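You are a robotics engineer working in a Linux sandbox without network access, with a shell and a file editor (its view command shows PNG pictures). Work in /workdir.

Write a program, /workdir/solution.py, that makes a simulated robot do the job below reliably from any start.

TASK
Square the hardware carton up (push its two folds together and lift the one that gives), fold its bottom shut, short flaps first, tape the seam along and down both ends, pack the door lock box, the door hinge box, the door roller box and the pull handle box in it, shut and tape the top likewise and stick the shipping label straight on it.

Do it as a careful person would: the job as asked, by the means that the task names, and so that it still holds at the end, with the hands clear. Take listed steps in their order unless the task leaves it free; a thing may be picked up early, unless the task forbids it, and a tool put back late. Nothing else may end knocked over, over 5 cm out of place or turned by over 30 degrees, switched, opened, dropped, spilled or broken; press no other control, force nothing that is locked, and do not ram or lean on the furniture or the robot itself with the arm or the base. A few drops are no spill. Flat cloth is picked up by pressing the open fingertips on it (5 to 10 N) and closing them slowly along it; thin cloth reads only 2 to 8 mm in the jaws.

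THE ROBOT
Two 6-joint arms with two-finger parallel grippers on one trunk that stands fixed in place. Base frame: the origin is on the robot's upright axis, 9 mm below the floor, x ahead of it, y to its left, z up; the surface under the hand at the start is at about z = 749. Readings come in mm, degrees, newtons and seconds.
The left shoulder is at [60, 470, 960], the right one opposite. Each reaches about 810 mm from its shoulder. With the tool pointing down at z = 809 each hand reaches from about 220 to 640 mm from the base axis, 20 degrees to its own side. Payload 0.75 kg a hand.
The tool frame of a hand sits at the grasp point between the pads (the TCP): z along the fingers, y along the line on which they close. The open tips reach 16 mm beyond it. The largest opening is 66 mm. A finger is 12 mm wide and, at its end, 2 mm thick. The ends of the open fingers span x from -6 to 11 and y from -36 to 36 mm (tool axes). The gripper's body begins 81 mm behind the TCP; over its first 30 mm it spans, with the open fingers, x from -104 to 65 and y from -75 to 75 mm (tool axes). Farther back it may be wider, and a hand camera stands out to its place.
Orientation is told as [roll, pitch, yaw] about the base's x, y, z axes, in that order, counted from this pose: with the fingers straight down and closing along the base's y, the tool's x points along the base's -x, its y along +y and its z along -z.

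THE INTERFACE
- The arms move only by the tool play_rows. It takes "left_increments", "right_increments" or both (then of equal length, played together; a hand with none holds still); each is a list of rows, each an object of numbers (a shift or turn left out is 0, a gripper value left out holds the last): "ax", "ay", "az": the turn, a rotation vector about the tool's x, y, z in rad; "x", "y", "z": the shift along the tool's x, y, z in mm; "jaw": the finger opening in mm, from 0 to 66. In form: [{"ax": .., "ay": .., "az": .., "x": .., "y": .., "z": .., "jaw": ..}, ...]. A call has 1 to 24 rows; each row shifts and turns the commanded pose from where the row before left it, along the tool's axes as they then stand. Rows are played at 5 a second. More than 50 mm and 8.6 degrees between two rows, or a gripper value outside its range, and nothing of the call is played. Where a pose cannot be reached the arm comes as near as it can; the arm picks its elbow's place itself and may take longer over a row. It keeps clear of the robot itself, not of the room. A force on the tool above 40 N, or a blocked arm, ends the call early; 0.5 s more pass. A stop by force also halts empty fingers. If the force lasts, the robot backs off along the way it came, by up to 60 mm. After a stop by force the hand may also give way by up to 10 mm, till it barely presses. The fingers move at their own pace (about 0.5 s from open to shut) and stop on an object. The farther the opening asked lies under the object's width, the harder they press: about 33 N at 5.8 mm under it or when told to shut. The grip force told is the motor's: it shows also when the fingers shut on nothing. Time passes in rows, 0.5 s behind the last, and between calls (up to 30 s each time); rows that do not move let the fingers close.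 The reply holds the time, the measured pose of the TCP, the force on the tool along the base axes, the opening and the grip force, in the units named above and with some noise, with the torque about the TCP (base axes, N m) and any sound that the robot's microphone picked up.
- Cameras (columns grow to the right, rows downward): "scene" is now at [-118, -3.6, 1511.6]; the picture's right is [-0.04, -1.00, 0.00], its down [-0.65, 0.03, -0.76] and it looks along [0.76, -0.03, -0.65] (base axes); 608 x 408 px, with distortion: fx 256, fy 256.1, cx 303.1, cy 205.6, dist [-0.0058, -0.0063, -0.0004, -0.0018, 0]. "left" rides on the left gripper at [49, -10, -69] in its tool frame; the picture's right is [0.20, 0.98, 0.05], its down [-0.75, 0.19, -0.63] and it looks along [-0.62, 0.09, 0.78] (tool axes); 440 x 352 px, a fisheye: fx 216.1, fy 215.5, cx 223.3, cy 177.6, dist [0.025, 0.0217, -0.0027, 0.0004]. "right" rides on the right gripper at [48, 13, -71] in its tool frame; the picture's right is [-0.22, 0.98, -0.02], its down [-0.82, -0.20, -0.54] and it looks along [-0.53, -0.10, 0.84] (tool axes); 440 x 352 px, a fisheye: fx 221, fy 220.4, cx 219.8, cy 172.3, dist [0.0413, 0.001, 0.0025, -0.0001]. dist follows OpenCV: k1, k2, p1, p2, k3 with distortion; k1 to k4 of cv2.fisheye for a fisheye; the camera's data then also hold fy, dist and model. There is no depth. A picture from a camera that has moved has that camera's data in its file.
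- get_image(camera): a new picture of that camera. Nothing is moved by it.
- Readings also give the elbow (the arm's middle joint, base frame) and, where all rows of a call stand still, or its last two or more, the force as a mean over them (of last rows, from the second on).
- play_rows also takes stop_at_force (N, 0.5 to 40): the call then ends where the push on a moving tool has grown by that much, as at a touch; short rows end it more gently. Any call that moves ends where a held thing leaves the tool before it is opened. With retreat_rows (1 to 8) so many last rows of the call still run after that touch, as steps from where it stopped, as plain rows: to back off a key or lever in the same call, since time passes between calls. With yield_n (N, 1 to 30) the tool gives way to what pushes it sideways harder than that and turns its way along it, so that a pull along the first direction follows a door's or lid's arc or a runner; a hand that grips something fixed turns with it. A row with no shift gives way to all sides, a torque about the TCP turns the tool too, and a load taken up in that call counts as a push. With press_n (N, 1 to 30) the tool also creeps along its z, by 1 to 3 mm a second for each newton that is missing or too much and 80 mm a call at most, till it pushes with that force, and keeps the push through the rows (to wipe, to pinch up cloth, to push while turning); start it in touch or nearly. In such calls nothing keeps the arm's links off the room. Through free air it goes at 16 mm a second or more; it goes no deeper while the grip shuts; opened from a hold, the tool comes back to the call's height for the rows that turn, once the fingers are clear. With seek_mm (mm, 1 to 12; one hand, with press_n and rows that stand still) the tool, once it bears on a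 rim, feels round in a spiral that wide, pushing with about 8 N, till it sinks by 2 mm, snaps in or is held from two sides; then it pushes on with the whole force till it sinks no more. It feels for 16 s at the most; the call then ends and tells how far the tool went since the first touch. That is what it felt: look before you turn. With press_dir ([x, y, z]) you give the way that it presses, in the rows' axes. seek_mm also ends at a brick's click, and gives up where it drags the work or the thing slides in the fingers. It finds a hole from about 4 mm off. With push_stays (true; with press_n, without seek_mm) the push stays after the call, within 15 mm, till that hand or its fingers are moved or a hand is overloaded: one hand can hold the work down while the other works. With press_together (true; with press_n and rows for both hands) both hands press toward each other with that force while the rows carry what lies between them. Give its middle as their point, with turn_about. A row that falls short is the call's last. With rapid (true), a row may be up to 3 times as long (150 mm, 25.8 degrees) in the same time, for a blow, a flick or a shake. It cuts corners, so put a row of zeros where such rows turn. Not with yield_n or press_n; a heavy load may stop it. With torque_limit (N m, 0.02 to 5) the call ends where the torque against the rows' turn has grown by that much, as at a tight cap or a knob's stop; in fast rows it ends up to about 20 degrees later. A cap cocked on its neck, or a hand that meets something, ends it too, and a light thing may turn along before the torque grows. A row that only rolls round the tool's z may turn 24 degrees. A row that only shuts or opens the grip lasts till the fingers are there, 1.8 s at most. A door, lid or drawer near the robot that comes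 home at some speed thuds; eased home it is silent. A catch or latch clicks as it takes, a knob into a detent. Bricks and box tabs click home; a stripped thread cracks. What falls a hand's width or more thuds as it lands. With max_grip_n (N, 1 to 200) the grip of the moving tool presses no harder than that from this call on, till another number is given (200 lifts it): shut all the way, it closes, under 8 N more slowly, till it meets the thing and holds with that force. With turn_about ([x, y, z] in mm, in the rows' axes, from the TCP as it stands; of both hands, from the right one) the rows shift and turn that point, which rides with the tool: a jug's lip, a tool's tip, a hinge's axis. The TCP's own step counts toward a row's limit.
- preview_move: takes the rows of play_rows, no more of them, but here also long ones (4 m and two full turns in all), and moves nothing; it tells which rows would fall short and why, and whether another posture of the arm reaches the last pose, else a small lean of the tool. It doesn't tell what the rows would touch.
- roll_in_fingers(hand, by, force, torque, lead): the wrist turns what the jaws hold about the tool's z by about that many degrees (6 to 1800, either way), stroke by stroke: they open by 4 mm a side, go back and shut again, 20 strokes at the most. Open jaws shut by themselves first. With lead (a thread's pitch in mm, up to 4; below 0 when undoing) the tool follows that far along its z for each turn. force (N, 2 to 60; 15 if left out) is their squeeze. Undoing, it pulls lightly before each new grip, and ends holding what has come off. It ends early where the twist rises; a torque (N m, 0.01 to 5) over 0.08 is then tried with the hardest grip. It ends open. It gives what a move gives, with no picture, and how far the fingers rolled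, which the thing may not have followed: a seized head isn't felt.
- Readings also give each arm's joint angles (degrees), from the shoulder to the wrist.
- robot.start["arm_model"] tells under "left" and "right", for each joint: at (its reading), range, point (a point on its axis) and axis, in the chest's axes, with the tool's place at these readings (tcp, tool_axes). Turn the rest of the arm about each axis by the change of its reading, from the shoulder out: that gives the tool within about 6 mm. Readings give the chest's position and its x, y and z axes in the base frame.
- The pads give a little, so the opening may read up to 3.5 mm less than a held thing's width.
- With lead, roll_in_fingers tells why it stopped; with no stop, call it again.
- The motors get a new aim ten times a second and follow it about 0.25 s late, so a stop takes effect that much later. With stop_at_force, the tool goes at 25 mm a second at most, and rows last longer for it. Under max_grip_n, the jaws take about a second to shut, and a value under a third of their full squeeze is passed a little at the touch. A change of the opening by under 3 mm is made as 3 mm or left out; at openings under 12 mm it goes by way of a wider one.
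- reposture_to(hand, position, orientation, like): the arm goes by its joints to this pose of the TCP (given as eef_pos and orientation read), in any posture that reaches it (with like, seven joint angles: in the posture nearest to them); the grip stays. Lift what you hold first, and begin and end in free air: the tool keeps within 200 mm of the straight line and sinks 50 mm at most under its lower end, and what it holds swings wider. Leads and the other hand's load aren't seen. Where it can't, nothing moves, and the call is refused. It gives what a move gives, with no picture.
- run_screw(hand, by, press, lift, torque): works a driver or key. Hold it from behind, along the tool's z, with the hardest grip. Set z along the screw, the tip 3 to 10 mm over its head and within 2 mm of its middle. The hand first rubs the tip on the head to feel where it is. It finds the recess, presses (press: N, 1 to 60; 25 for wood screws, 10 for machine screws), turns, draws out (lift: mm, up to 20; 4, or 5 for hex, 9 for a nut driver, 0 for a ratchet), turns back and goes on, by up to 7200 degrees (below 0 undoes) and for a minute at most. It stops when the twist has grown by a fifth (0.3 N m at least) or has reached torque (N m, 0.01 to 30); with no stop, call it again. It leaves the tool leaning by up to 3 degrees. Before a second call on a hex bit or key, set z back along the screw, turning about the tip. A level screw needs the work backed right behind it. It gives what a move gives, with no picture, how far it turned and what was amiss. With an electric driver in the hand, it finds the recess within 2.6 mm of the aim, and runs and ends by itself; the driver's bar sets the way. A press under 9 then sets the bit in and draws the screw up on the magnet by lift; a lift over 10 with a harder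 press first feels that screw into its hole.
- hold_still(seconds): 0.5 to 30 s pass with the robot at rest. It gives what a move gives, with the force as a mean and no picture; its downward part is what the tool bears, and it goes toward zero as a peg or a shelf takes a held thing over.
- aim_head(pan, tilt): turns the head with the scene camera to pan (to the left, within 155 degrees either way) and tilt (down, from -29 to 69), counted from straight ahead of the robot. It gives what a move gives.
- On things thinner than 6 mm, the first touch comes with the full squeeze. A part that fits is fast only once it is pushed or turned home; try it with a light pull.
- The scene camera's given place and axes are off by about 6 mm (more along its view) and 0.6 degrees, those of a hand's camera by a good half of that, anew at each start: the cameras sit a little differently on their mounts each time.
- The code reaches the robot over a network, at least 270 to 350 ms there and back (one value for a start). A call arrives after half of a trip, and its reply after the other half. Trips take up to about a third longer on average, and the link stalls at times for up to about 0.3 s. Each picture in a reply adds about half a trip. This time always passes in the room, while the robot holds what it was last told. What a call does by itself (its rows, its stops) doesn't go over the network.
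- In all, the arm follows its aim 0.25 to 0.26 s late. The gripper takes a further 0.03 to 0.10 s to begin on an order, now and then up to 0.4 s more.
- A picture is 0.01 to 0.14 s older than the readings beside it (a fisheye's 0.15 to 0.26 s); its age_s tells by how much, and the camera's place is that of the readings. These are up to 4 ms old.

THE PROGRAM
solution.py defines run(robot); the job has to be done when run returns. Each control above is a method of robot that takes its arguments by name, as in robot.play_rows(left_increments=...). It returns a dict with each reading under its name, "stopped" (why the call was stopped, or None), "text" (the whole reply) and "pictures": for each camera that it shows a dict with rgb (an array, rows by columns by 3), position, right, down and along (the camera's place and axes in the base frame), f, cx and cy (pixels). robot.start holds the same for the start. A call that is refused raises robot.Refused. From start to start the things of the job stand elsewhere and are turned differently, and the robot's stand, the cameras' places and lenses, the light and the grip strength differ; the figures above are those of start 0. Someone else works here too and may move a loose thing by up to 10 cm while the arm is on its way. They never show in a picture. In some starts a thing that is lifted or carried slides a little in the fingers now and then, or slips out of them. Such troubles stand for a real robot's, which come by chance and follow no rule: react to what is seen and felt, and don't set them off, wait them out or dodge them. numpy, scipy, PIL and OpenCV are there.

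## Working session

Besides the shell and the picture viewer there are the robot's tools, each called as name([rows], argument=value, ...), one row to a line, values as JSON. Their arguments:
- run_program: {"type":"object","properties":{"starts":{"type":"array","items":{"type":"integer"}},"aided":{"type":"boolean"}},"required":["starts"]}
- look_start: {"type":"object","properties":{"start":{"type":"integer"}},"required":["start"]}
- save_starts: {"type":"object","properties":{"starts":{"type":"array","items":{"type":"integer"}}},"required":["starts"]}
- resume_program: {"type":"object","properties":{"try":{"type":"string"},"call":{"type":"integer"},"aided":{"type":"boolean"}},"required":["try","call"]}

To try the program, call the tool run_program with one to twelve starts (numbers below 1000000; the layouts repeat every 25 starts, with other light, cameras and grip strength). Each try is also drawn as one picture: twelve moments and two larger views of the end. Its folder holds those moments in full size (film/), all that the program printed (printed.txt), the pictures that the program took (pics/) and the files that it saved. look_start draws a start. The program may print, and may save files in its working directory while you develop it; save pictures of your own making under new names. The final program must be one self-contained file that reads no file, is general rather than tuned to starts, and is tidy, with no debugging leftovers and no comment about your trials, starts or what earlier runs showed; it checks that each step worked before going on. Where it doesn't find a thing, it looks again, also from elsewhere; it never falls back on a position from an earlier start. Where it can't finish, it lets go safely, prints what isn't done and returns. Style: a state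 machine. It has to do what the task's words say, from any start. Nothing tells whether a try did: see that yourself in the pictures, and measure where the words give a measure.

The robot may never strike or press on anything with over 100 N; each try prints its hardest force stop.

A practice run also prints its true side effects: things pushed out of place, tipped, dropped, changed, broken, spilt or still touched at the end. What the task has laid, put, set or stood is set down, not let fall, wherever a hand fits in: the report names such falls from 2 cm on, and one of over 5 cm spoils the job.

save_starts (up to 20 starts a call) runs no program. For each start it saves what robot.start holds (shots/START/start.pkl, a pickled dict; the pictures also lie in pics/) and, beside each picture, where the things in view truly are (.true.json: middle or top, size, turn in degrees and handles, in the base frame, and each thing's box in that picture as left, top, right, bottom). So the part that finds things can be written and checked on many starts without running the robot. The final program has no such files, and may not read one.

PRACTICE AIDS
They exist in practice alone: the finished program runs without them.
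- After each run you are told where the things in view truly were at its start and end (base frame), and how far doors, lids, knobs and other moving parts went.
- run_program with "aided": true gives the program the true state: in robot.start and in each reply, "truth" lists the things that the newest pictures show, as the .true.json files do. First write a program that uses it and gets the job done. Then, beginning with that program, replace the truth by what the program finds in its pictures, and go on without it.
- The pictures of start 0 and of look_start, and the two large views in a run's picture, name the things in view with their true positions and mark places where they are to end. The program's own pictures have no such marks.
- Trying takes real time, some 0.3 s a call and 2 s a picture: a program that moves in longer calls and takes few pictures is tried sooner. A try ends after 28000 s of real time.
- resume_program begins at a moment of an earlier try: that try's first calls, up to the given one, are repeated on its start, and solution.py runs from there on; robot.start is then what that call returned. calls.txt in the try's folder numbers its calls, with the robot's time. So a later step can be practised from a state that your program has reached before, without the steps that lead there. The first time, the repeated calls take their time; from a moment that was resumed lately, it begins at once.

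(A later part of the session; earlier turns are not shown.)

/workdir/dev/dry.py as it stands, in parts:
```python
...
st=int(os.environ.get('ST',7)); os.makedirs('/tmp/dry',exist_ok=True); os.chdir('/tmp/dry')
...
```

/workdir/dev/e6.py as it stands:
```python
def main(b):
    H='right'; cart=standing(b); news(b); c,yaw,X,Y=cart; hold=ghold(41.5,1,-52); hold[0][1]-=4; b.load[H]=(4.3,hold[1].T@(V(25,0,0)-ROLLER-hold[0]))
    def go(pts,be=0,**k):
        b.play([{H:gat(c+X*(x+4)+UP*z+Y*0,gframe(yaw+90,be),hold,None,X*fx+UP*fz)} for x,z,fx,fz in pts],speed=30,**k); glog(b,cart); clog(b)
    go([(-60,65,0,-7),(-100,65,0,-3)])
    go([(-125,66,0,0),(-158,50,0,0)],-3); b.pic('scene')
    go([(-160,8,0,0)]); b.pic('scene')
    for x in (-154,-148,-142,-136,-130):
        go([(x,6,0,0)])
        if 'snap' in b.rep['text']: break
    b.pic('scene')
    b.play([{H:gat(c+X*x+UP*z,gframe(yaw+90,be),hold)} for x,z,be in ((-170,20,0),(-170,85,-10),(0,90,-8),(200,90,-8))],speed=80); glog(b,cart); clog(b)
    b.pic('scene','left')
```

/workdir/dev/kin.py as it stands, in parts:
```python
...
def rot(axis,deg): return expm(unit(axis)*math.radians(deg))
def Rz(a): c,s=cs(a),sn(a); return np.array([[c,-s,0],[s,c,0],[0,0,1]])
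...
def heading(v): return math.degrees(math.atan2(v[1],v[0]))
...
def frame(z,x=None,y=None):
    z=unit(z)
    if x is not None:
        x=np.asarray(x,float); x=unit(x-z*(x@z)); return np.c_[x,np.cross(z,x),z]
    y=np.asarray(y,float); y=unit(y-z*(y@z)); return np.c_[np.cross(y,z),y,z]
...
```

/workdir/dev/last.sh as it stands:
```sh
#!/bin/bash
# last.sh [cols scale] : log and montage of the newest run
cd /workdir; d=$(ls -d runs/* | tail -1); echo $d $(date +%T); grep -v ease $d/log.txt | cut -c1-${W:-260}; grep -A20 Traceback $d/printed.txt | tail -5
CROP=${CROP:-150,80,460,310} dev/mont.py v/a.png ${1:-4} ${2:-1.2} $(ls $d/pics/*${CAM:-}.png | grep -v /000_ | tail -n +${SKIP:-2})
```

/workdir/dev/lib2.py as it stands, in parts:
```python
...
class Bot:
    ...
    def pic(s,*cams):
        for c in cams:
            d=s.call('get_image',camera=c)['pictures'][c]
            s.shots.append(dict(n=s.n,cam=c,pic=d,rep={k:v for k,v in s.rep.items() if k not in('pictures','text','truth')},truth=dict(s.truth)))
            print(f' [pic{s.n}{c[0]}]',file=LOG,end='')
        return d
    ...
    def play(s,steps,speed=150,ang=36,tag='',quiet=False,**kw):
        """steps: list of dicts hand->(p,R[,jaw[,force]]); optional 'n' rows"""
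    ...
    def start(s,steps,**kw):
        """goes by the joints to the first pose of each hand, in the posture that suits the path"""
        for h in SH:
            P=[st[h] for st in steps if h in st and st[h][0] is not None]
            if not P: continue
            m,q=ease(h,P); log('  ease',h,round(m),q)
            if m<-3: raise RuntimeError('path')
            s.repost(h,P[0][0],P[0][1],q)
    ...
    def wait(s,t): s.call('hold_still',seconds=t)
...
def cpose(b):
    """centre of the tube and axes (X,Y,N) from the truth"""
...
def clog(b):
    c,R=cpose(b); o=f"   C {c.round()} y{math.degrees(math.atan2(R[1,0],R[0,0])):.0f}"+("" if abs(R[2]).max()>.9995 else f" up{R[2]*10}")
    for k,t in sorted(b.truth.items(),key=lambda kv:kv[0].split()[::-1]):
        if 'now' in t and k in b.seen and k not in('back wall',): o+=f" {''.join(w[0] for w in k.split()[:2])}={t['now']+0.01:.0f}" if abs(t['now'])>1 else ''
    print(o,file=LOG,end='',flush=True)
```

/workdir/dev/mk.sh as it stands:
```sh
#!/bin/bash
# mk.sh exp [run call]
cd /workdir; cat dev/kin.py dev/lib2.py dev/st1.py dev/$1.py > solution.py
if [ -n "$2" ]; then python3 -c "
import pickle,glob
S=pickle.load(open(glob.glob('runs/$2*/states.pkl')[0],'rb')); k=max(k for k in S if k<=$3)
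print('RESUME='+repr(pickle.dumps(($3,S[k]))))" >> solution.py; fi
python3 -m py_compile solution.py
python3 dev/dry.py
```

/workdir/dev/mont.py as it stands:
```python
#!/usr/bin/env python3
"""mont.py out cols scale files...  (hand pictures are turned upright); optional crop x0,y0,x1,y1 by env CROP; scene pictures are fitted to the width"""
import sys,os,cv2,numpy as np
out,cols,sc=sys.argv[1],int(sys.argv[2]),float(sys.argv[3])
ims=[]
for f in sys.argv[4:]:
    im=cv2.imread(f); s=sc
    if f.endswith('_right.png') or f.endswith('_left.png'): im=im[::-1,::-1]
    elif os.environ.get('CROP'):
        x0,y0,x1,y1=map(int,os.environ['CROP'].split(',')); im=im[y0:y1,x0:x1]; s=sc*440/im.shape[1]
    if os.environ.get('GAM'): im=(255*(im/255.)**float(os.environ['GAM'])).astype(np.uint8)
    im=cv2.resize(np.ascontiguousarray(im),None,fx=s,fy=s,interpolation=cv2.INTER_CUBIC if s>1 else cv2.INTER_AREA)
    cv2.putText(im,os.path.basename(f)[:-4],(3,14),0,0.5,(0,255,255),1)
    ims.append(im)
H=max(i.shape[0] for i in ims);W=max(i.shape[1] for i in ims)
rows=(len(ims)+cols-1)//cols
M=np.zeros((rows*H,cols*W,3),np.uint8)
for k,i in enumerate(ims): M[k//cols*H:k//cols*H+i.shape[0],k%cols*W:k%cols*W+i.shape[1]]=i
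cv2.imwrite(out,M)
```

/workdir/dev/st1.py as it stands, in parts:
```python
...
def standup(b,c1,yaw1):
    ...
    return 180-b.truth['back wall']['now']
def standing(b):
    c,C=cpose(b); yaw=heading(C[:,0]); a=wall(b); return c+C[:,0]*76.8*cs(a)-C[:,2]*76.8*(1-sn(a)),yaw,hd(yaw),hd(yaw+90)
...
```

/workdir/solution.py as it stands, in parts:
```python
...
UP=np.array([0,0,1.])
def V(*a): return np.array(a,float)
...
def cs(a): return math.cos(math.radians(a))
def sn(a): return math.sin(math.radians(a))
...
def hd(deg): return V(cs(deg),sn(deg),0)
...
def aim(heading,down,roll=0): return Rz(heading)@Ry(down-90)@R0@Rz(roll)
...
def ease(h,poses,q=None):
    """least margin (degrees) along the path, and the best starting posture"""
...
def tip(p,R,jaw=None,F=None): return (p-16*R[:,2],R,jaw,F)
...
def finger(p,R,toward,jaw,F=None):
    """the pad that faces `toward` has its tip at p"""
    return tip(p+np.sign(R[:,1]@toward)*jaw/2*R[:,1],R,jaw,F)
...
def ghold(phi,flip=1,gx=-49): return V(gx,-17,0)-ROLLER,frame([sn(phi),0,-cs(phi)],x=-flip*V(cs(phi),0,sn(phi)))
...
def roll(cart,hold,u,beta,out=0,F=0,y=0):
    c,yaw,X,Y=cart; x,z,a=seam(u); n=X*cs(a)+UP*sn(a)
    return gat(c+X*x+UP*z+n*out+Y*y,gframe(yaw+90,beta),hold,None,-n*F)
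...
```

View /workdir/start0/pics/000_scene.png

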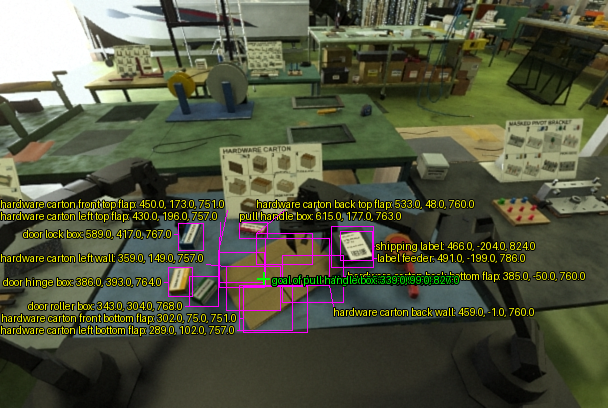

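```bash
cd /workdir && python3 dev/lay.py && python3 -c "
import cv2; im=cv2.imread('v/b.png'); print(im.shape)"
```

```text
(1125, 1504, 3)
```

View /workdir/v/b.png

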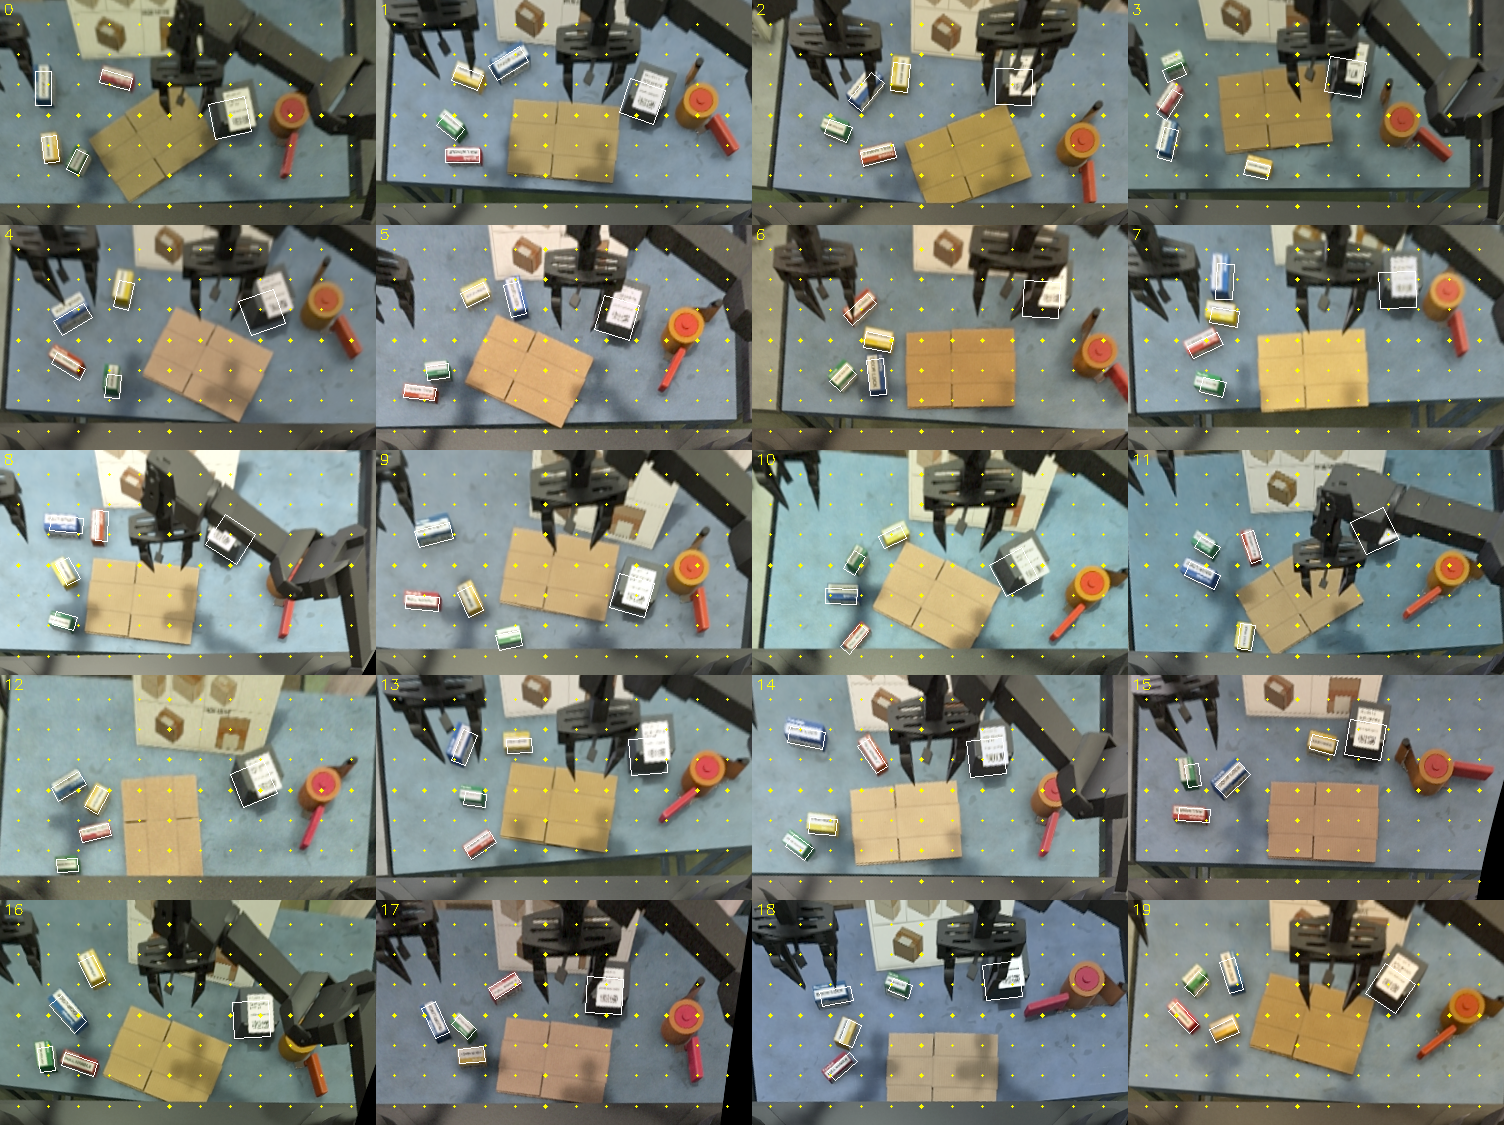

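```bash
cd /workdir && ls v; ls runs/034_start7/pics runs/035_start7/pics runs/040_start7/pics | grep png | tr '\n' ' '; dev/mont.py v/a.png 3 1.05 $(ls runs/034_start7/pics/*right.png | tail -n +2 | head -4) $(ls runs/035_start7/pics/*right.png | tail -n +2 | head -2)
```

```text
a.png
b.png
mask_left.png
mask_right.png
082_scene.png 085_right.png 087_right.png 089_right.png 091_right.png 082_scene.png 086_right.png 092_scene.png 093_left.png 094_right.png 130_left.png 133_scene.png 134_left.png 
```

View /workdir/v/a.png

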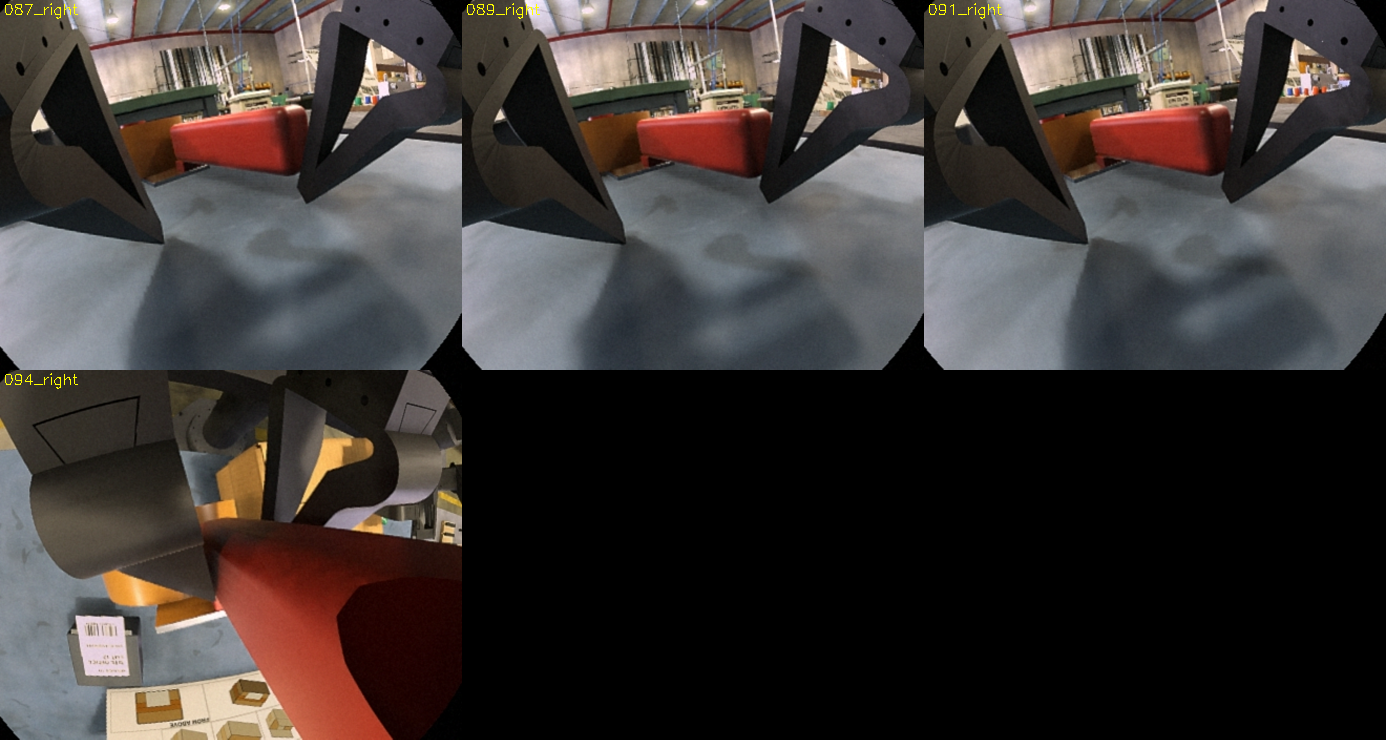

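```bash
cd /workdir && cat > dev/st2.py <<'EOF'
def mk(c,yaw): return c,yaw,hd(yaw),hd(yaw+90)
def p_shorts(cart,a,r=46,out=0,up=0,f=1):
    c,yaw,X,Y=cart; o={}
    for h,s in (('left',1),('right',-1)):
        n=s*X*cs(a)-UP*sn(a); p=c-s*X*(107+out-r*sn(a))+UP*(47+r*cs(a)+up)-n*2
        o[h]=finger(p,aim(yaw+90-90*s,np.interp(a,[30,90,120],[52,62,72]),90),s*X,np.interp(a,[40,80],[60,0]),n*f*np.interp(a,[0,15,120],[0,3,8]))
    return o
def p_strut(cart,up,F=0):
    c,yaw,X,Y=cart; return tip(c-Y*42+UP*(48+up),aim(yaw+90,90,180),66,-UP*F)
def p_far(cart,a,r=55,out=0,up=0,f=1,x=55):
    c,yaw,X,Y=cart; n=-Y*cs(a)-UP*sn(a); p=c+X*x+Y*(77+out-r*sn(a))+UP*(50.5+r*cs(a)+up)-n*2
    return finger(p,aim(yaw+180-10,40,0),-Y,np.interp(a,[45,80],[50,10]),n*f*np.interp(a,[0,15,90],[0,4,9]))
def p_near(cart,a,r=55,out=0,up=0,f=1,x=-30,roll=90):
    c,yaw,X,Y=cart; n=Y*cs(a)-UP*sn(a); p=c+X*x-Y*(77+out-r*sn(a))+UP*(50.5+r*cs(a)+up)-n*2
    return tip(p,aim(yaw+75,35,roll),0,n*f*np.interp(a,[0,15,90],[0,4,9]))
def p_hold(cart,y=15,x=25,F=20,pitch=28,roll=90,up=0):
    c,yaw,X,Y=cart; return tip(c+X*x+Y*y+UP*(53+up),aim(yaw+82,pitch,roll),0,-UP*F)
EOF
cat > dev/t2.py <<'EOF'
import os; os.chdir('/tmp')
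for f in ('kin','lib2','st1','st2'): exec(open(f'/workdir/dev/{f}.py').read())
for x,y in ((380,0),(420,40),(450,0),(400,80)):
  for yaw in (-80,-90,-100,-110):
    o=f'{x},{y},{yaw}: '
    for z in (876.5,802):
        C=mk(V(x,y,z),yaw); E=lambda h,P:'%3d'%ease(h,P)[0]
        sh=[p_shorts(C,0,out=40,up=30)]+[p_shorts(C,a) for a in (0,30,60,90,120)]
        o+=' | sh'+E('left',[s['left'] for s in sh])+E('right',[s['right'] for s in sh])+' strut'+E('left',[p_strut(C,90),p_strut(C,-15)])
        o+=' far'+E('right',[p_far(C,0,out=25,up=50),p_far(C,0),p_far(C,90)])
        for r in (90,-90,180): o+=f' n{r}'+E('left',[p_near(C,0,out=25,up=50,roll=r),p_near(C,0,roll=r),p_near(C,90,roll=r),p_hold(C,roll=r),p_hold(C,-50,roll=r)])
        for fl in (1,-1): o+=f' g'+E('right',[roll(C,ghold(90,fl,-90),u,50) for u in (-55,0,100,240,310)])
    print(o)
EOF
python3 dev/t2.py; cat runs/025_start7/solution.py | tail -4 | cut -c1-200
```

```text
380,0,-80:  | sh 28 35 strut-999 far 28 n90 28 n-90 28 n180 28 g 29 g 14 | sh 16 35 strut  8 far 34 n90 21 n-90 21 n180 21 g 37 g 23
380,0,-90:  | sh 14 39 strut-999 far 27 n90 34 n-90 34 n180 34 g 35 g 24 | sh 11 35 strut 11 far 24 n90 26 n-90 26 n180 26 g 37 g 33
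380,0,-100:  | sh 11 38 strut -5 far 15 n90 29 n-90 29 n180 29 g 34 g 31 | sh 13 27 strut 14 far 14 n90 28 n-90 28 n180 28 g 26 g 26
380,0,-110:  | sh 12 31 strut  0 far  3 n90 17 n-90 17 n180 17 g 25 g 19 | sh 14 19 strut 16 far  4 n90 19 n-90 19 n180 19 g 15 g 15
420,40,-80:  | sh 19 20 strut -7 far 10 n90 33 n-90 33 n180 33 g 12 g 12 | sh 10 24 strut 13 far 19 n90 25 n-90 25 n180 25 g 24 g 24
420,40,-90:  | sh 10 25 strut  0 far 23 n90 34 n-90 34 n180 34 g 21 g 21 | sh 13 28 strut 16 far 24 n90 29 n-90 29 n180 29 g 31 g 31
420,40,-100:  | sh 12 29 strut  3 far 17 n90 22 n-90 22 n180 22 g 27 g 27 | sh 14 31 strut 18 far 13 n90 23 n-90 23 n180 23 g 29 g 29
420,40,-110:  | sh 13 31 strut  6 far  6 n90 10 n-90 10 n180 10 g 29 g 18 | sh 14 23 strut 19 far  3 n90 15 n-90 15 n180 15 g 19 g 19
450,0,-80:  | sh 23 21 strut-999 far  8 n90 23 n-90 23 n180 23 g 12 g  9 | sh 13 25 strut-999 far 18 n90 16 n-90 16 n180 16 g 24 g 18
450,0,-90:  | sh 13 27 strut-999 far 22 n90 29 n-90 29 n180 29 g 22 g 21 | sh 11 29 strut-999 far 29 n90 22 n-90 22 n180 22 g 31 g 30
450,0,-100:  | sh 11 31 strut-999 far 22 n90 22 n-90 22 n180 22 g 28 g 28 | sh 12 32 strut-999 far 18 n90 21 n-90 21 n180 21 g 33 g 33
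450,0,-110:  | sh 12 34 strut-999 far 11 n90 10 n-90 10 n180 10 g 32 g 24 | sh 13 26 strut-999 far  8 n90 12 n-90 12 n180 12 g 23 g 23
400,80,-80:  | sh 14 14 strut 17 far  6 n90 40 n-90 36 n180 40 g  7 g  7 | sh 13 19 strut 27 far 16 n90 32 n-90 32 n180 32 g 20 g 20
400,80,-90:  | sh 12 20 strut 19 far 20 n90 33 n-90 33 n180 33 g 17 g 17 | sh 15 24 strut 29 far 21 n90 33 n-90 33 n180 33 g 27 g 27
400,80,-100:  | sh 13 24 strut 21 far 15 n90 21 n-90 21 n180 21 g 23 g 23 | sh 16 27 strut 30 far 10 n90 25 n-90 25 n180 25 g 27 g 27
400,80,-110:  | sh 13 26 strut 22 far  5 n90 10 n-90 10 n180 10 g 26 g 25 | sh 15 22 strut 26 far -1 n90 16 n-90 16 n180 16 g 18 g 18
    b.play([at(45,70),at(20,out=40,up=60)],speed=80); clog(b); b.pic('scene')
def main(b):
    standup(b,V(380,-30,876.5),-72); shorts(b)
RESUME=b'\x80\x04\x95f\x11\x00\x00\x00\x00\x00\x00K\x0b(}\x94(\x8c\x04left\x94\x8c\x16numpy._core.multiarray\x94\x8c\x0c_reconstruct\x94\x93\x94\x8c\x05numpy\x94\x8c\x07ndarray\x94\x93\x94K\x00\x85\x9
```

```bash
cd /workdir && python3 - <<'EOF'
s=open('dev/st2.py').read()
s=s.replace("tip(c-Y*42+UP*(48+up),aim(yaw+90,90,180)","tip(c-Y*30+UP*(48+up),aim(yaw+90,78,180)")
s+='''
def shorts2(b,hold=20):
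    C=standing(b); s0=[p_shorts(C,0,out=40,up=45),p_shorts(C,0,out=18)]; st=[p_shorts(C,a) for a in range(0,121,15)]
    b.start(s0+st); b.play(s0,quiet=True); b.play(st,speed=50); clog(b); b.wait(hold)
    b.play([p_shorts(C,90,f=0),p_shorts(C,80,up=30,f=0),p_shorts(C,60,up=90,out=50,f=0)],speed=80); clog(b)
def longs2(b):
    C=standing(b); c,yaw,X,Y=C; L,R='left','right'
    s0=[{R:p_far(C,0,out=20,up=50),L:p_strut(C,100)},{R:p_far(C,0,out=20),L:p_strut(C,25)},{L:p_strut(C,-12,5),'speed':40}]; st=[{R:p_far(C,a)} for a in range(0,91,15)]
    b.start(s0+st); b.play(s0); clog(b); b.pic('scene',L)
    b.play(st[:3],speed=40); clog(b); b.play(st[3:5],speed=40); clog(b); b.pic('scene')
    b.play([st[5],{**st[6],L:p_strut(C,20)},{L:p_strut(C,100),'speed':150}],speed=40); clog(b)
    s0=[{L:p_near(C,0,out=25,up=60)},{L:p_near(C,0,out=25)}]; st=[{L:p_near(C,a)} for a in range(0,91,15)]
    b.start(s0+st); b.play(s0,quiet=True); b.play(st,speed=40); clog(b); b.pic('scene')
    b.play([{L:p_hold(C,15,0)}],speed=30); clog(b)
    b.play([{R:p_far(C,90,up=20,f=0)},{R:p_far(C,90,up=100,x=200,f=0),'speed':150}],speed=40); clog(b); b.pic('scene',L,R)
'''
open('dev/st2.py','w').write(s)
open('dev/e6.py','w').write('''def main(b):
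    standup(b,V(400,50,876.5),-90); shorts2(b); longs2(b)
''')
EOF
sed -i 's#dev/st1.py#dev/st1.py dev/st2.py#' dev/mk.sh; dev/mk.sh e6 023 11
```

```text
Traceback (most recent call last):
  File "/workdir/dev/dry.py", line 29, in <module>
    try: G['run'](Fake())
  File "/workdir/solution.py", line 196, in run
    try: main(b)
  File "/workdir/solution.py", line 364, in main
    standup(b,V(400,50,876.5),-90); shorts2(b); longs2(b)
  File "/workdir/solution.py", line 269, in standup
    b.start(s0+st); b.play(s0); clog(b); b.pic('scene',H)
  File "/workdir/solution.py", line 178, in start
    if m<-3: raise RuntimeError('path')
RuntimeError: path

 ease -3.918727345889465
 ease -3.918727345889465
   ease left -4 [  61.6   30.4  130.8 -162.8   72.   -95.5]
```

```bash
cd /workdir && cat > dev/t2.py <<'EOF'
import os; os.chdir('/tmp')
for f in ('kin','lib2','st1','st2'): exec(open(f'/workdir/dev/{f}.py').read())
def su(c,yaw,c1,yaw1,al,fl,H='left',tilt=0):
    X=hd(yaw); C=Rz(yaw); g=V(0,-105,77); Q=frame([sn(al),cs(al),0],x=[cs(al),-sn(al),0])@Rz(fl)
    hold=lambda c,C,out=0:(c+C@(g-Q[:,2]*out),C@Q)
    P=[hold(c,C,70),hold(c,C)]
    for t in np.linspace(0,1,8)[1:]:
        p=c+(c1-c)*t; p[2]=750+78.5*cs(90*t)+126.5*sn(90*t)+8; P.append(hold(p,Rz((yaw1-yaw)*t)@rot(X,-90*t)@C))
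    return ease(H,P)[0]
for c in ((500,0,-90),(450,50,-90),(480,80,-75),(480,80,-105),(420,50,-90)):
  for c1 in ((400,50,-90),(400,50,-100),(400,0,-90)):
    print(c,c1,' '.join(f"{H[0]}{al}:"+','.join('%d'%max(-9,su(V(c[0],c[1],828),c[2],V(c1[0],c1[1],876),c1[2],al,fl,H)) for fl in (0,180)) for H,al in (('left',0),('left',20),('left',45),('left',60),('left',75),('left',90),('right',0),('right',-20),('right',-45),('right',-75))))
EOF
python3 dev/t2.py
```

```text
(500, 0, -90) (400, 50, -90) l0:-9,-9 l20:-9,8 l45:-4,-4 l60:4,16 l75:30,31 l90:27,27 r0:-9,-9 r-20:-9,-9 r-45:-1,-1 r-75:27,27
(500, 0, -90) (400, 50, -100) l0:-9,-9 l20:-9,-4 l45:-9,1 l60:4,21 l75:30,31 l90:26,26 r0:-9,-9 r-20:-9,-9 r-45:2,-9 r-75:26,26
(500, 0, -90) (400, 0, -90) l0:-9,-9 l20:-9,-9 l45:-3,-3 l60:4,14 l75:30,31 l90:27,27 r0:-9,-9 r-20:-9,-9 r-45:-3,-3 r-75:31,30
(450, 50, -90) (400, 50, -90) l0:-9,-9 l20:-9,8 l45:-4,-4 l60:2,18 l75:27,26 l90:33,25 r0:-9,-9 r-20:-9,-9 r-45:2,-9 r-75:27,19
(450, 50, -90) (400, 50, -100) l0:-9,-9 l20:-9,-4 l45:-9,0 l60:2,23 l75:27,26 l90:26,25 r0:-9,-9 r-20:-9,-9 r-45:7,-9 r-75:23,19
(450, 50, -90) (400, 0, -90) l0:-9,-9 l20:-9,-9 l45:-4,-4 l60:2,16 l75:27,26 l90:28,25 r0:-9,-9 r-20:-9,-9 r-45:0,-9 r-75:30,19
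(480, 80, -75) (400, 50, -90) l0:-9,-9 l20:-9,8 l45:-9,0 l60:-9,12 l75:7,27 l90:32,28 r0:-9,-9 r-20:-9,-9 r-45:-2,-2 r-75:24,24
(480, 80, -75) (400, 50, -100) l0:-9,-9 l20:-9,-4 l45:-3,-3 l60:-9,16 l75:7,27 l90:26,26 r0:-9,-9 r-20:-9,-9 r-45:-3,-3 r-75:24,24
(480, 80, -75) (400, 0, -90) l0:-9,-9 l20:-9,-9 l45:-9,2 l60:-9,9 l75:7,27 l90:28,28 r0:-9,-9 r-20:-9,-9 r-45:0,-3 r-75:24,24
(480, 80, -105) (400, 50, -90) l0:-9,-9 l20:-9,8 l45:10,10 l60:31,23 l75:35,21 l90:30,14 r0:-9,-9 r-20:-9,-9 r-45:7,-9 r-75:19,-9
(480, 80, -105) (400, 50, -100) l0:-9,-9 l20:-9,-4 l45:14,16 l60:27,23 l75:31,21 l90:26,14 r0:-9,-9 r-20:-9,-9 r-45:18,-9 r-75:15,-9
(480, 80, -105) (400, 0, -90) l0:-9,-9 l20:-9,-9 l45:8,8 l60:28,23 l75:33,21 l90:28,14 r0:-9,-9 r-20:-9,-9 r-45:10,-9 r-75:21,-9
(420, 50, -90) (400, 50, -90) l0:-9,-9 l20:-9,8 l45:-3,-3 l60:-2,17 l75:23,23 l90:33,24 r0:-9,-9 r-20:-9,-9 r-45:3,-9 r-75:27,14
(420, 50, -90) (400, 50, -100) l0:-9,-9 l20:-9,-4 l45:-9,0 l60:-2,21 l75:23,23 l90:26,24 r0:-9,-9 r-20:-9,-9 r-45:8,-9 r-75:22,14
(420, 50, -90) (400, 0, -90) l0:-9,-9 l20:-9,-9 l45:-2,-2 l60:-2,15 l75:23,23 l90:28,24 r0:-9,-9 r-20:-9,-9 r-45:1,-9 r-75:30,14
```

```bash
cd /workdir && cat > dev/t2.py <<'EOF'
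import os; os.chdir('/tmp')
for f in ('kin','lib2','st1','st2'): exec(open(f'/workdir/dev/{f}.py').read())
def su(c,yaw,c1,yaw1,al,fl,H='left',sw=0):
    X=hd(yaw); C=Rz(yaw); g=V(-al*.5,-105,77); Q=frame([sn(al),cs(al),0],x=[cs(al),-sn(al),0])@Rz(fl)
    hold=lambda c,C,out=0:(c+C@(g-Q[:,2]*out),C@Q)
    P=[hold(c,C,70),hold(c,C)]
    for t in np.linspace(0,1,8)[1:]:
        p=c+(c1-c)*t; p[2]=750+78.5*cs(90*t)+126.5*sn(90*t)+8; P.append(hold(p,Rz((yaw1-yaw)*t+sw*sn(180*t))@rot(X,-90*t)@C))
    return ease(H,P)[0]
for c in ((500,0,-90),(480,80,-75),(480,80,-105),(420,50,-90)):
  for c1 in ((400,50,-90),(420,0,-90),(400,80,-90)):
    print(c,c1,' '.join(f"{H[0]}{al}:"+','.join('%d(%d)'%max((max(-9,su(V(c[0],c[1],828),c[2],V(c1[0],c1[1],876),c1[2],al,fl,H,sw)),sw) for sw in (-20,0,20)) for fl in (0,180)) for H,al in (('left',20),('left',30),('left',45),('right',-30),('right',-45))))
EOF
python3 dev/t2.py
```

```text
(500, 0, -90) (400, 50, -90) l20:-9(20),11(20) l30:-2(-20),21(20) l45:-2(0),19(-20) r-30:-9(20),-9(20) r-45:14(20),-3(0)
(500, 0, -90) (420, 0, -90) l20:-9(20),-9(20) l30:-3(-20),0(20) l45:-3(0),18(-20) r-30:0(0),-3(20) r-45:18(20),-3(0)
(500, 0, -90) (400, 80, -90) l20:-9(20),18(20) l30:-9(20),26(20) l45:-9(20),20(-20) r-30:-9(20),-9(20) r-45:4(20),-2(0)
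(480, 80, -75) (400, 50, -90) l20:-9(20),11(20) l30:1(-20),21(20) l45:0(0),14(20) r-30:-9(20),-9(20) r-45:12(20),0(20)
(480, 80, -75) (420, 0, -90) l20:-9(20),-9(20) l30:0(-20),0(20) l45:-9(20),16(20) r-30:0(20),-9(20) r-45:17(20),0(20)
(480, 80, -75) (400, 80, -90) l20:-9(20),18(20) l30:1(-20),26(20) l45:0(0),13(-20) r-30:-9(20),-9(20) r-45:3(20),0(20)
(480, 80, -105) (400, 50, -90) l20:-9(20),11(20) l30:0(0),14(-20) l45:19(-20),20(-20) r-30:-9(20),-9(20) r-45:14(-20),-9(20)
(480, 80, -105) (420, 0, -90) l20:-9(20),-9(20) l30:-9(20),0(-20) l45:19(-20),19(-20) r-30:0(20),-9(20) r-45:19(-20),-9(20)
(480, 80, -105) (400, 80, -90) l20:-9(20),17(20) l30:0(0),16(-20) l45:19(-20),20(-20) r-30:-9(20),-9(20) r-45:4(0),-2(20)
(420, 50, -90) (400, 50, -90) l20:-9(20),11(20) l30:-2(-20),21(20) l45:-2(0),19(-20) r-30:-9(20),-9(20) r-45:14(-20),-9(20)
(420, 50, -90) (420, 0, -90) l20:-9(20),-9(20) l30:-3(-20),0(20) l45:-4(0),18(-20) r-30:0(0),-9(20) r-45:17(-20),-9(20)
(420, 50, -90) (400, 80, -90) l20:-9(20),18(20) l30:-1(-20),26(20) l45:-1(0),20(-20) r-30:-9(20),-9(20) r-45:4(20),-9(20)
```

```bash
cd /workdir && cat >> dev/st2.py <<'EOF'
def standup(b,c1,yaw1):
    c,C=cpose(b); X,Y,N=C.T; yaw=heading(X); H='left'
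    def plan(al,sw):
        g=V(-al*.3,-107,77); Q=frame([sn(al),cs(al),0],x=[-cs(al),sn(al),0])
        def hold(c,C,out=0,jaw=None): return {H:(c+C@(g-Q[:,2]*out),C@Q,jaw)}
        s0=[hold(c,C,70,40),{**hold(c,C,0,40),'speed':60},{**hold(c,C,0,0),'n':4}]; st=[]
        for t in np.linspace(0,1,8)[1:]:
            p=c+(c1-c)*t; p[2]=750+78.5*cs(90*t)+126.5*sn(90*t)+8; C1=Rz((yaw1-yaw)*t+sw*sn(180*t))@rot(X,-90*t)@C; st.append(hold(p,C1))
        return ease(H,[s[H] for s in s0+st])[0],s0,st+[{**hold(c1,C1),'speed':30}],[{**hold(c1,C1,0,40),'n':3},hold(c1+UP*30,C1,60)]
    m,s0,st,s1=max((plan(al,sw) for al in (30,45) for sw in (-20,0,20)),key=lambda p:p[0])
    b.start(s0+st); b.play(s0); clog(b); b.play(st); clog(b); b.play(s1); clog(b)
EOF
dev/mk.sh e6 023 11
```

```text
Traceback (most recent call last):
  File "/workdir/dev/dry.py", line 29, in <module>
    try: G['run'](Fake())
  File "/workdir/solution.py", line 196, in run
    try: main(b)
  File "/workdir/solution.py", line 375, in main
    standup(b,V(400,50,876.5),-90); shorts2(b); longs2(b)
  File "/workdir/solution.py", line 356, in longs2
    b.start(s0+st); b.play(s0); clog(b); b.pic('scene',L)
  File "/workdir/solution.py", line 178, in start
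    if m<-3: raise RuntimeError('path')
RuntimeError: path

   ease left 20 [  72.6   32.2  125.2 -135.4   73.6   74.4]
   ease left 11 [  24.4   26.2   73.2 -142.7  -67.9   13.7]
   ease right 17 [27.2 28.  70.  36.4 66.9 17.3]
   ease left -999 None
```

```bash
cd /workdir && sed -i "s/^def standing(b):/def standing(b):\n    if type(b.r).__name__=='Fake' and hasattr(b,'plan'): return mk(*b.plan)/" dev/st1.py && sed -i "s/    c,C=cpose(b); X,Y,N=C.T; yaw=heading(X); H='left'/&; b.plan=(c1,yaw1)/" dev/st2.py && dev/mk.sh e6 023 11
```

```text
   ease left 20 [  72.6   32.2  125.2 -135.4   73.6   74.4]
   ease left 11 [  25.5    4.1   95.8 -142.7  -66.6   14.3]
   ease right 27 [37.6 14.1 82.3 33.3 62.5 27.5]
   ease left 17 [  57.7   29.6   52.   -10.1   91.9 -123.2]
   ease right 27 [ 38.5  28.1  66.9  40.7  51.2 -58. ]
   ease left 35 [ 79.3   1.1 107.  -59.5  58.9   1.2]
```

resume_program(try="023_start7", call=11, aided=true)

```text
start 7: the program ran to its end; ended at 124 s after 28 calls; force stops 0; side effects: hp carton is still touched; hp carton front bottom is still touched; picture: runs/042_start7/film.png
truly, at the start (base frame, mm): hardware carton middle [399.0, 17.0, 751.0], turned -87.0 degrees; door lock box middle [693.0, 240.0, 769.0], turned 177.0 degrees; hardware carton inside top [354.0, 15.0, 828.0], turned -87.0 degrees; door hinge box middle [576.0, 241.0, 765.0], turned 81.0 degrees; door roller box middle [345.0, 280.0, 770.0], turned -104.0 degrees; pull handle box middle [482.0, 303.0, 764.0], turned 116.0 degrees; shipping label middle [639.0, -331.0, 825.0], turned -88.0 degrees; hardware carton back bottom flap middle [317.0, -136.0, 760.0], turned to 0.0 degrees (shut 90.0, open 0.0); hardware carton front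 bottom flap middle [310.0, 13.0, 751.0], turned to 0.0 degrees (shut 90.0, open 0.0); hardware carton left bottom flap middle [312.0, 44.0, 758.0], turned to 0.0 degrees (shut 90.0, open 0.0); hardware carton left wall middle [397.0, 48.0, 758.0], turned to 2.0 degrees (shut 90.0, open 0.0); hardware carton back wall middle [406.0, -132.0, 760.0], turned to 178.0 degrees (shut 90.0, open 0.0); hardware carton left top flap middle [482.0, 52.0, 758.0], turned to 0.0 degrees (shut 90.0, open 0.0); hardware carton back top flap middle [494.0, -128.0, 760.0], turned to 0.0 degrees (shut 90.0, open 0.0); hardware carton front top flap middle [487.0, 22.0, 751.0], turned to 0.0 degrees (shut 90.0, open 0.0)
truly, at the end (base frame, mm): hardware carton middle [313.0, 61.0, 876.0], turned -103.0 degrees; door lock box middle [693.0, 240.0, 769.0], turned 177.0 degrees; hardware carton inside top [388.0, 43.0, 920.0], turned -103.0 degrees; door hinge box middle [576.0, 241.0, 765.0], turned 81.0 degrees; door roller box middle [345.0, 280.0, 770.0], turned -104.0 degrees; pull handle box middle [482.0, 303.0, 764.0], turned 116.0 degrees; shipping label middle [639.0, -331.0, 825.0], turned -88.0 degrees; hardware carton front bottom flap middle [350.0, 52.0, 927.0], turned to 89.5 degrees (shut 90.0, open 0.0); hardware carton left bottom flap middle [402.0, 107.0, 923.0], turned to 89.7 degrees (shut 90.0, open 0.0); hardware carton back bottom flap middle [458.0, 19.0, 965.0], turned to 4.5 degrees (shut 90.0, open 0.0); hardware carton right bottom flap middle [373.0, -27.0, 923.0], turned to 89.7 degrees (shut 90.0, open 0.0); hardware carton back wall middle [461.0, 19.0, 876.0], turned to 92.6 degrees (shut 90.0, open 0.0); hardware carton left wall middle [412.0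, 144.0, 876.0], turned to 87.4 degrees (shut 90.0, open 0.0); hardware carton right wall middle [363.0, -64.0, 876.0], turned to 87.4 degrees (shut 90.0, open 0.0); hardware carton back top flap middle [461.0, 19.0, 787.0], turned to 1.6 degrees (shut 90.0, open 0.0); hardware carton front top flap middle [309.0, 62.0, 787.0], turned to -7.9 degrees (shut 90.0, open 0.0)
truly, parts that move: hardware carton back bottom flap turns from 90 (shut) to 0 (open) degrees: 0 at the start, -0.1 to 11.1 on the way, 4.5 at the end; hardware carton front bottom flap turns from 90 (shut) to 0 (open) degrees: 0 at the start, 0 to 90.3 on the way, 89.5 at the end; hardware carton left bottom flap turns from 90 (shut) to 0 (open) degrees: 0 at the start, 0 to 134.1 on the way, 89.7 at the end; hardware carton left wall turns from 90 (shut) to 0 (open) degrees: 2 at the start, 2 to 133.5 on the way, 87.4 at the end; hardware carton back wall turns from 90 (shut) to 0 (open) degrees: 178 at the start, 46.5 to 178 on the way, 92.6 at the end; hardware carton left top flap turns from 90 (shut) to 0 (open) degrees: 0 at the start, 0 to 0 on the way, -0 at the end; hardware carton back top flap turns from 90 (shut) to 0 (open) degrees: 0 at the start, -2.3 to 8.9 on the way, 1.6 at the end; hardware carton front top flap turns from 90 (shut) to 0 (open) degrees: 0 at the start, -7.9 to 8 on the way, -7.9 at the end
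```

```bash
cd /workdir && dev/last.sh 4 0.8
```

```text
runs/042_start7 23:48:21

 #13  |l 390,23,904 e0,0,-1 P-1,1,0 g2.4   C [499.  15. 830.] y-90 lw=88
 #14  |l 480,61,993 e3,2,10 P1,-2,-6 g2.4   C [404.  64. 878.] y-89 ft=1 lw=87
 #15  |l 477,90,1065 e0,1,0 P1,-1,1 g40.3   C [403.  66. 876.] y-89 ft=2 lw=87
 #19  |l 402,140,911 e0,7,-6 P0,2,-5 g0.0 |r 406,-18,910 e2,-8,-7 P1,-2,-5 g0.0   C [404.  61. 876.] y-88 lb=133 bt=3 lw=89
 #21  |l 402,176,1057 e0,0,-2 P0,0,1 g30.1 |r 404,-53,1056 e0,0,-3 P0,0,2 g30.1   C [404.  61. 876.] y-88 lb=81 bt=2 lw=89
 #24  |l 372,61,925 e1,2,-3 P0,0,-4 g65.9 |r 478,0,992 e0,0,0 P1,1,-1 g49.9   C [404.  61. 876.] y-88 lb=101 bt=2 lw=89 [pic25s] [pic26l]
 #27  |r 424,1,986 e-6,3,1 P-3,1,-2 g50.7   C [387.  57. 876.] y-91 bb=11 fb=6 lb=101 rb=103 ft=8 lw=93 rw=93
 #28  |r 405,3,963 e-13,6,-3 P-1,1,-5 g32.6   C [356.  69. 876.] y-96 bb=5 lb=94 rb=110 bt=-1 ft=1 lw=90 rw=90 [pic29s]
 #30  |l 367,59,1038 e-3,-1,-2 P-1,2,3 g65.9 |r 416,-7,924 e-5,-2,-14 P0,0,-2 g9.9   C [352.  71. 877.] y-98 bb=4 lb=81 rb=102 lw=90 rw=90
 #33  |l 371,95,930 e2,2,-8 P-4,3,-4 g0.0   C [359.  81. 876.] y-105 fb=90 lb=90 rb=102 bt=-2 ft=4 lw=90 rw=90 [pic34s]
 #35  |l 400,61,931 e-5,-1,-5 P-1,2,-9 g0.0   C [388.  49. 875.] y-103 bb=2 fb=90 lb=93 rb=102 bt=9 lw=93 rw=93
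 #36  |r 429,-152,1039 e3,-2,0 P0,1,-1 g9.9   C [388.  43. 876.] y-103 bb=5 fb=89 lb=90 rb=90 bt=2 lw=87 rw=87 [pic37s] [pic38l] [pic39r]
```

View /workdir/v/a.png

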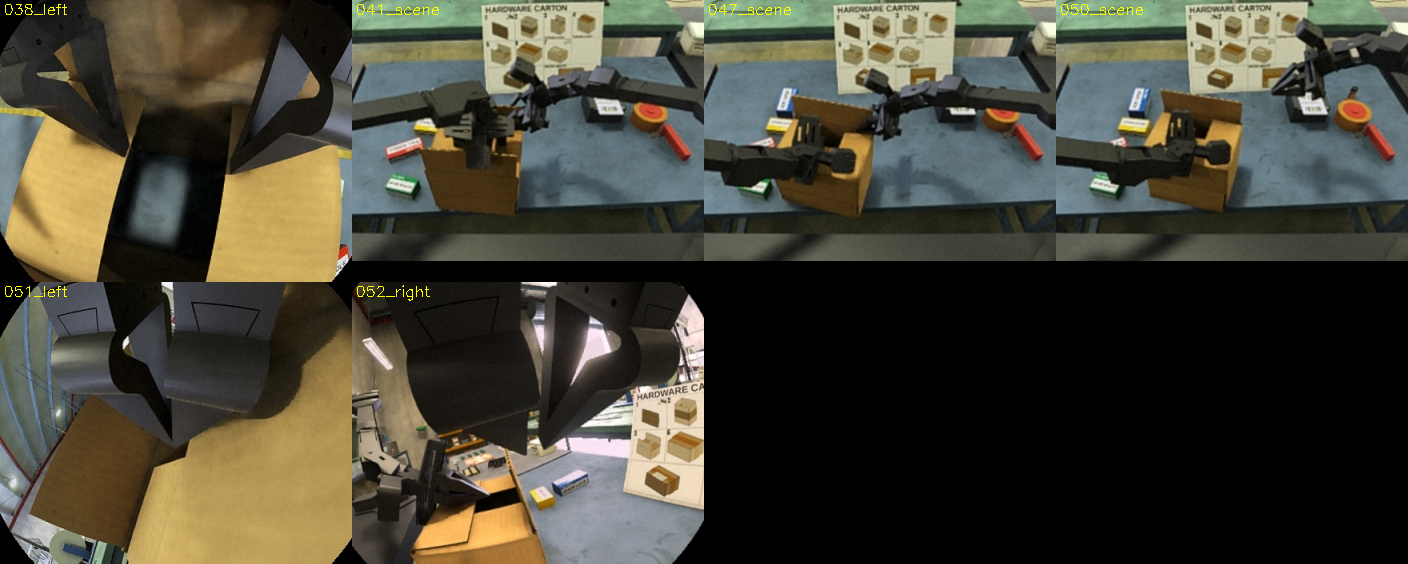

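```bash
cd /workdir && grep -h "lw=" runs/01[6-9]*/log.txt runs/020*/log.txt | cut -c1-200 | tail -8; cat > dev/e6.py <<'EOF'
def main(b):
    C=mk(V(404,61,876.5),-88)
    b.play([p_shorts(C,125,f=2)],speed=20); clog(b)
    for i in range(3): b.wait(30); clog(b)
    b.play([p_shorts(C,90,f=0),p_shorts(C,80,up=30,f=0)],speed=150); clog(b)
    b.play([p_shorts(C,60,up=90,out=50,f=0)],speed=80); clog(b); b.pic('left'); clog(b); b.pic('right'); clog(b)
    b.wait(20); b.pic('right'); clog(b)
EOF
dev/mk.sh e6 042 19
```

```text
 #33  |r 333,-63,965 e4,-1,1 F5,4,6 P-1,-1,-5 g21.6  R [384.1 -69.8 775.6] tilt 90 b 21 [0.21, -0.26, 0.04] [pic34s] [pic35l]   C ?441,125,752 y-114 t0 bw=178 lw=2
 #20  |l 466,202,781 e-2,2,-1 F-1,2,9 P1,-1,-5 g65.5 |r 378,-199,1079 e-2,1,-1 F8,5,-8 P5,4,3 g21.6   C 437,129,752 y-114 t0 bw=178 lw=2
 #21  |l 406,42,783 e7,7,1 F-4,10,9 P0,-2,-7 g65.8   C 381,-10,752 y-119 t0 bw=178 lw=2
 #22  |l 406,42,783 e7,7,1 F-3,7,15 P1,-3,-11 g65.5   C 381,-10,752 y-119 t0 bw=178 lw=2
 #23  |l 436,85,778 e3,1,1 F-11,8,16 P-1,1,-10 g65.0   C 381,-11,752 y-119 t0 bw=178 lw=2
 #32  |r 283,89,999 e-1,1,-5 F1,1,-11 P0,0,9 g21.6  R [320.5  47.5 799.6] tilt 89 b 20 [0.23, 0.12, 0.01] [pic33s] [pic34l]   C 382,-12,752 y-119 t0 bw=178 lw=2
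 #40  |r 187,138,943 e1,-2,-6 F0,3,-12 P1,3,6 g21.6  R [325.4  52.7 796.7] tilt 91 b 55 [0.17, 0.27, 0.1] [pic41s] [pic42l]   C 382,-12,752 y-119 t0 bw=178 lw=2
 #48 right lim[5] |r 349,63,931 e-80,56,-37 F1,0,-1 P457,812,-318 g28.9  R [271.   87.7 766.4] tilt 83 b -20 [0.49, 0.57, 0.08] [pic49s] [pic50l]   C 382,-12,752 y-119 t0 bw=178 lw=2
```

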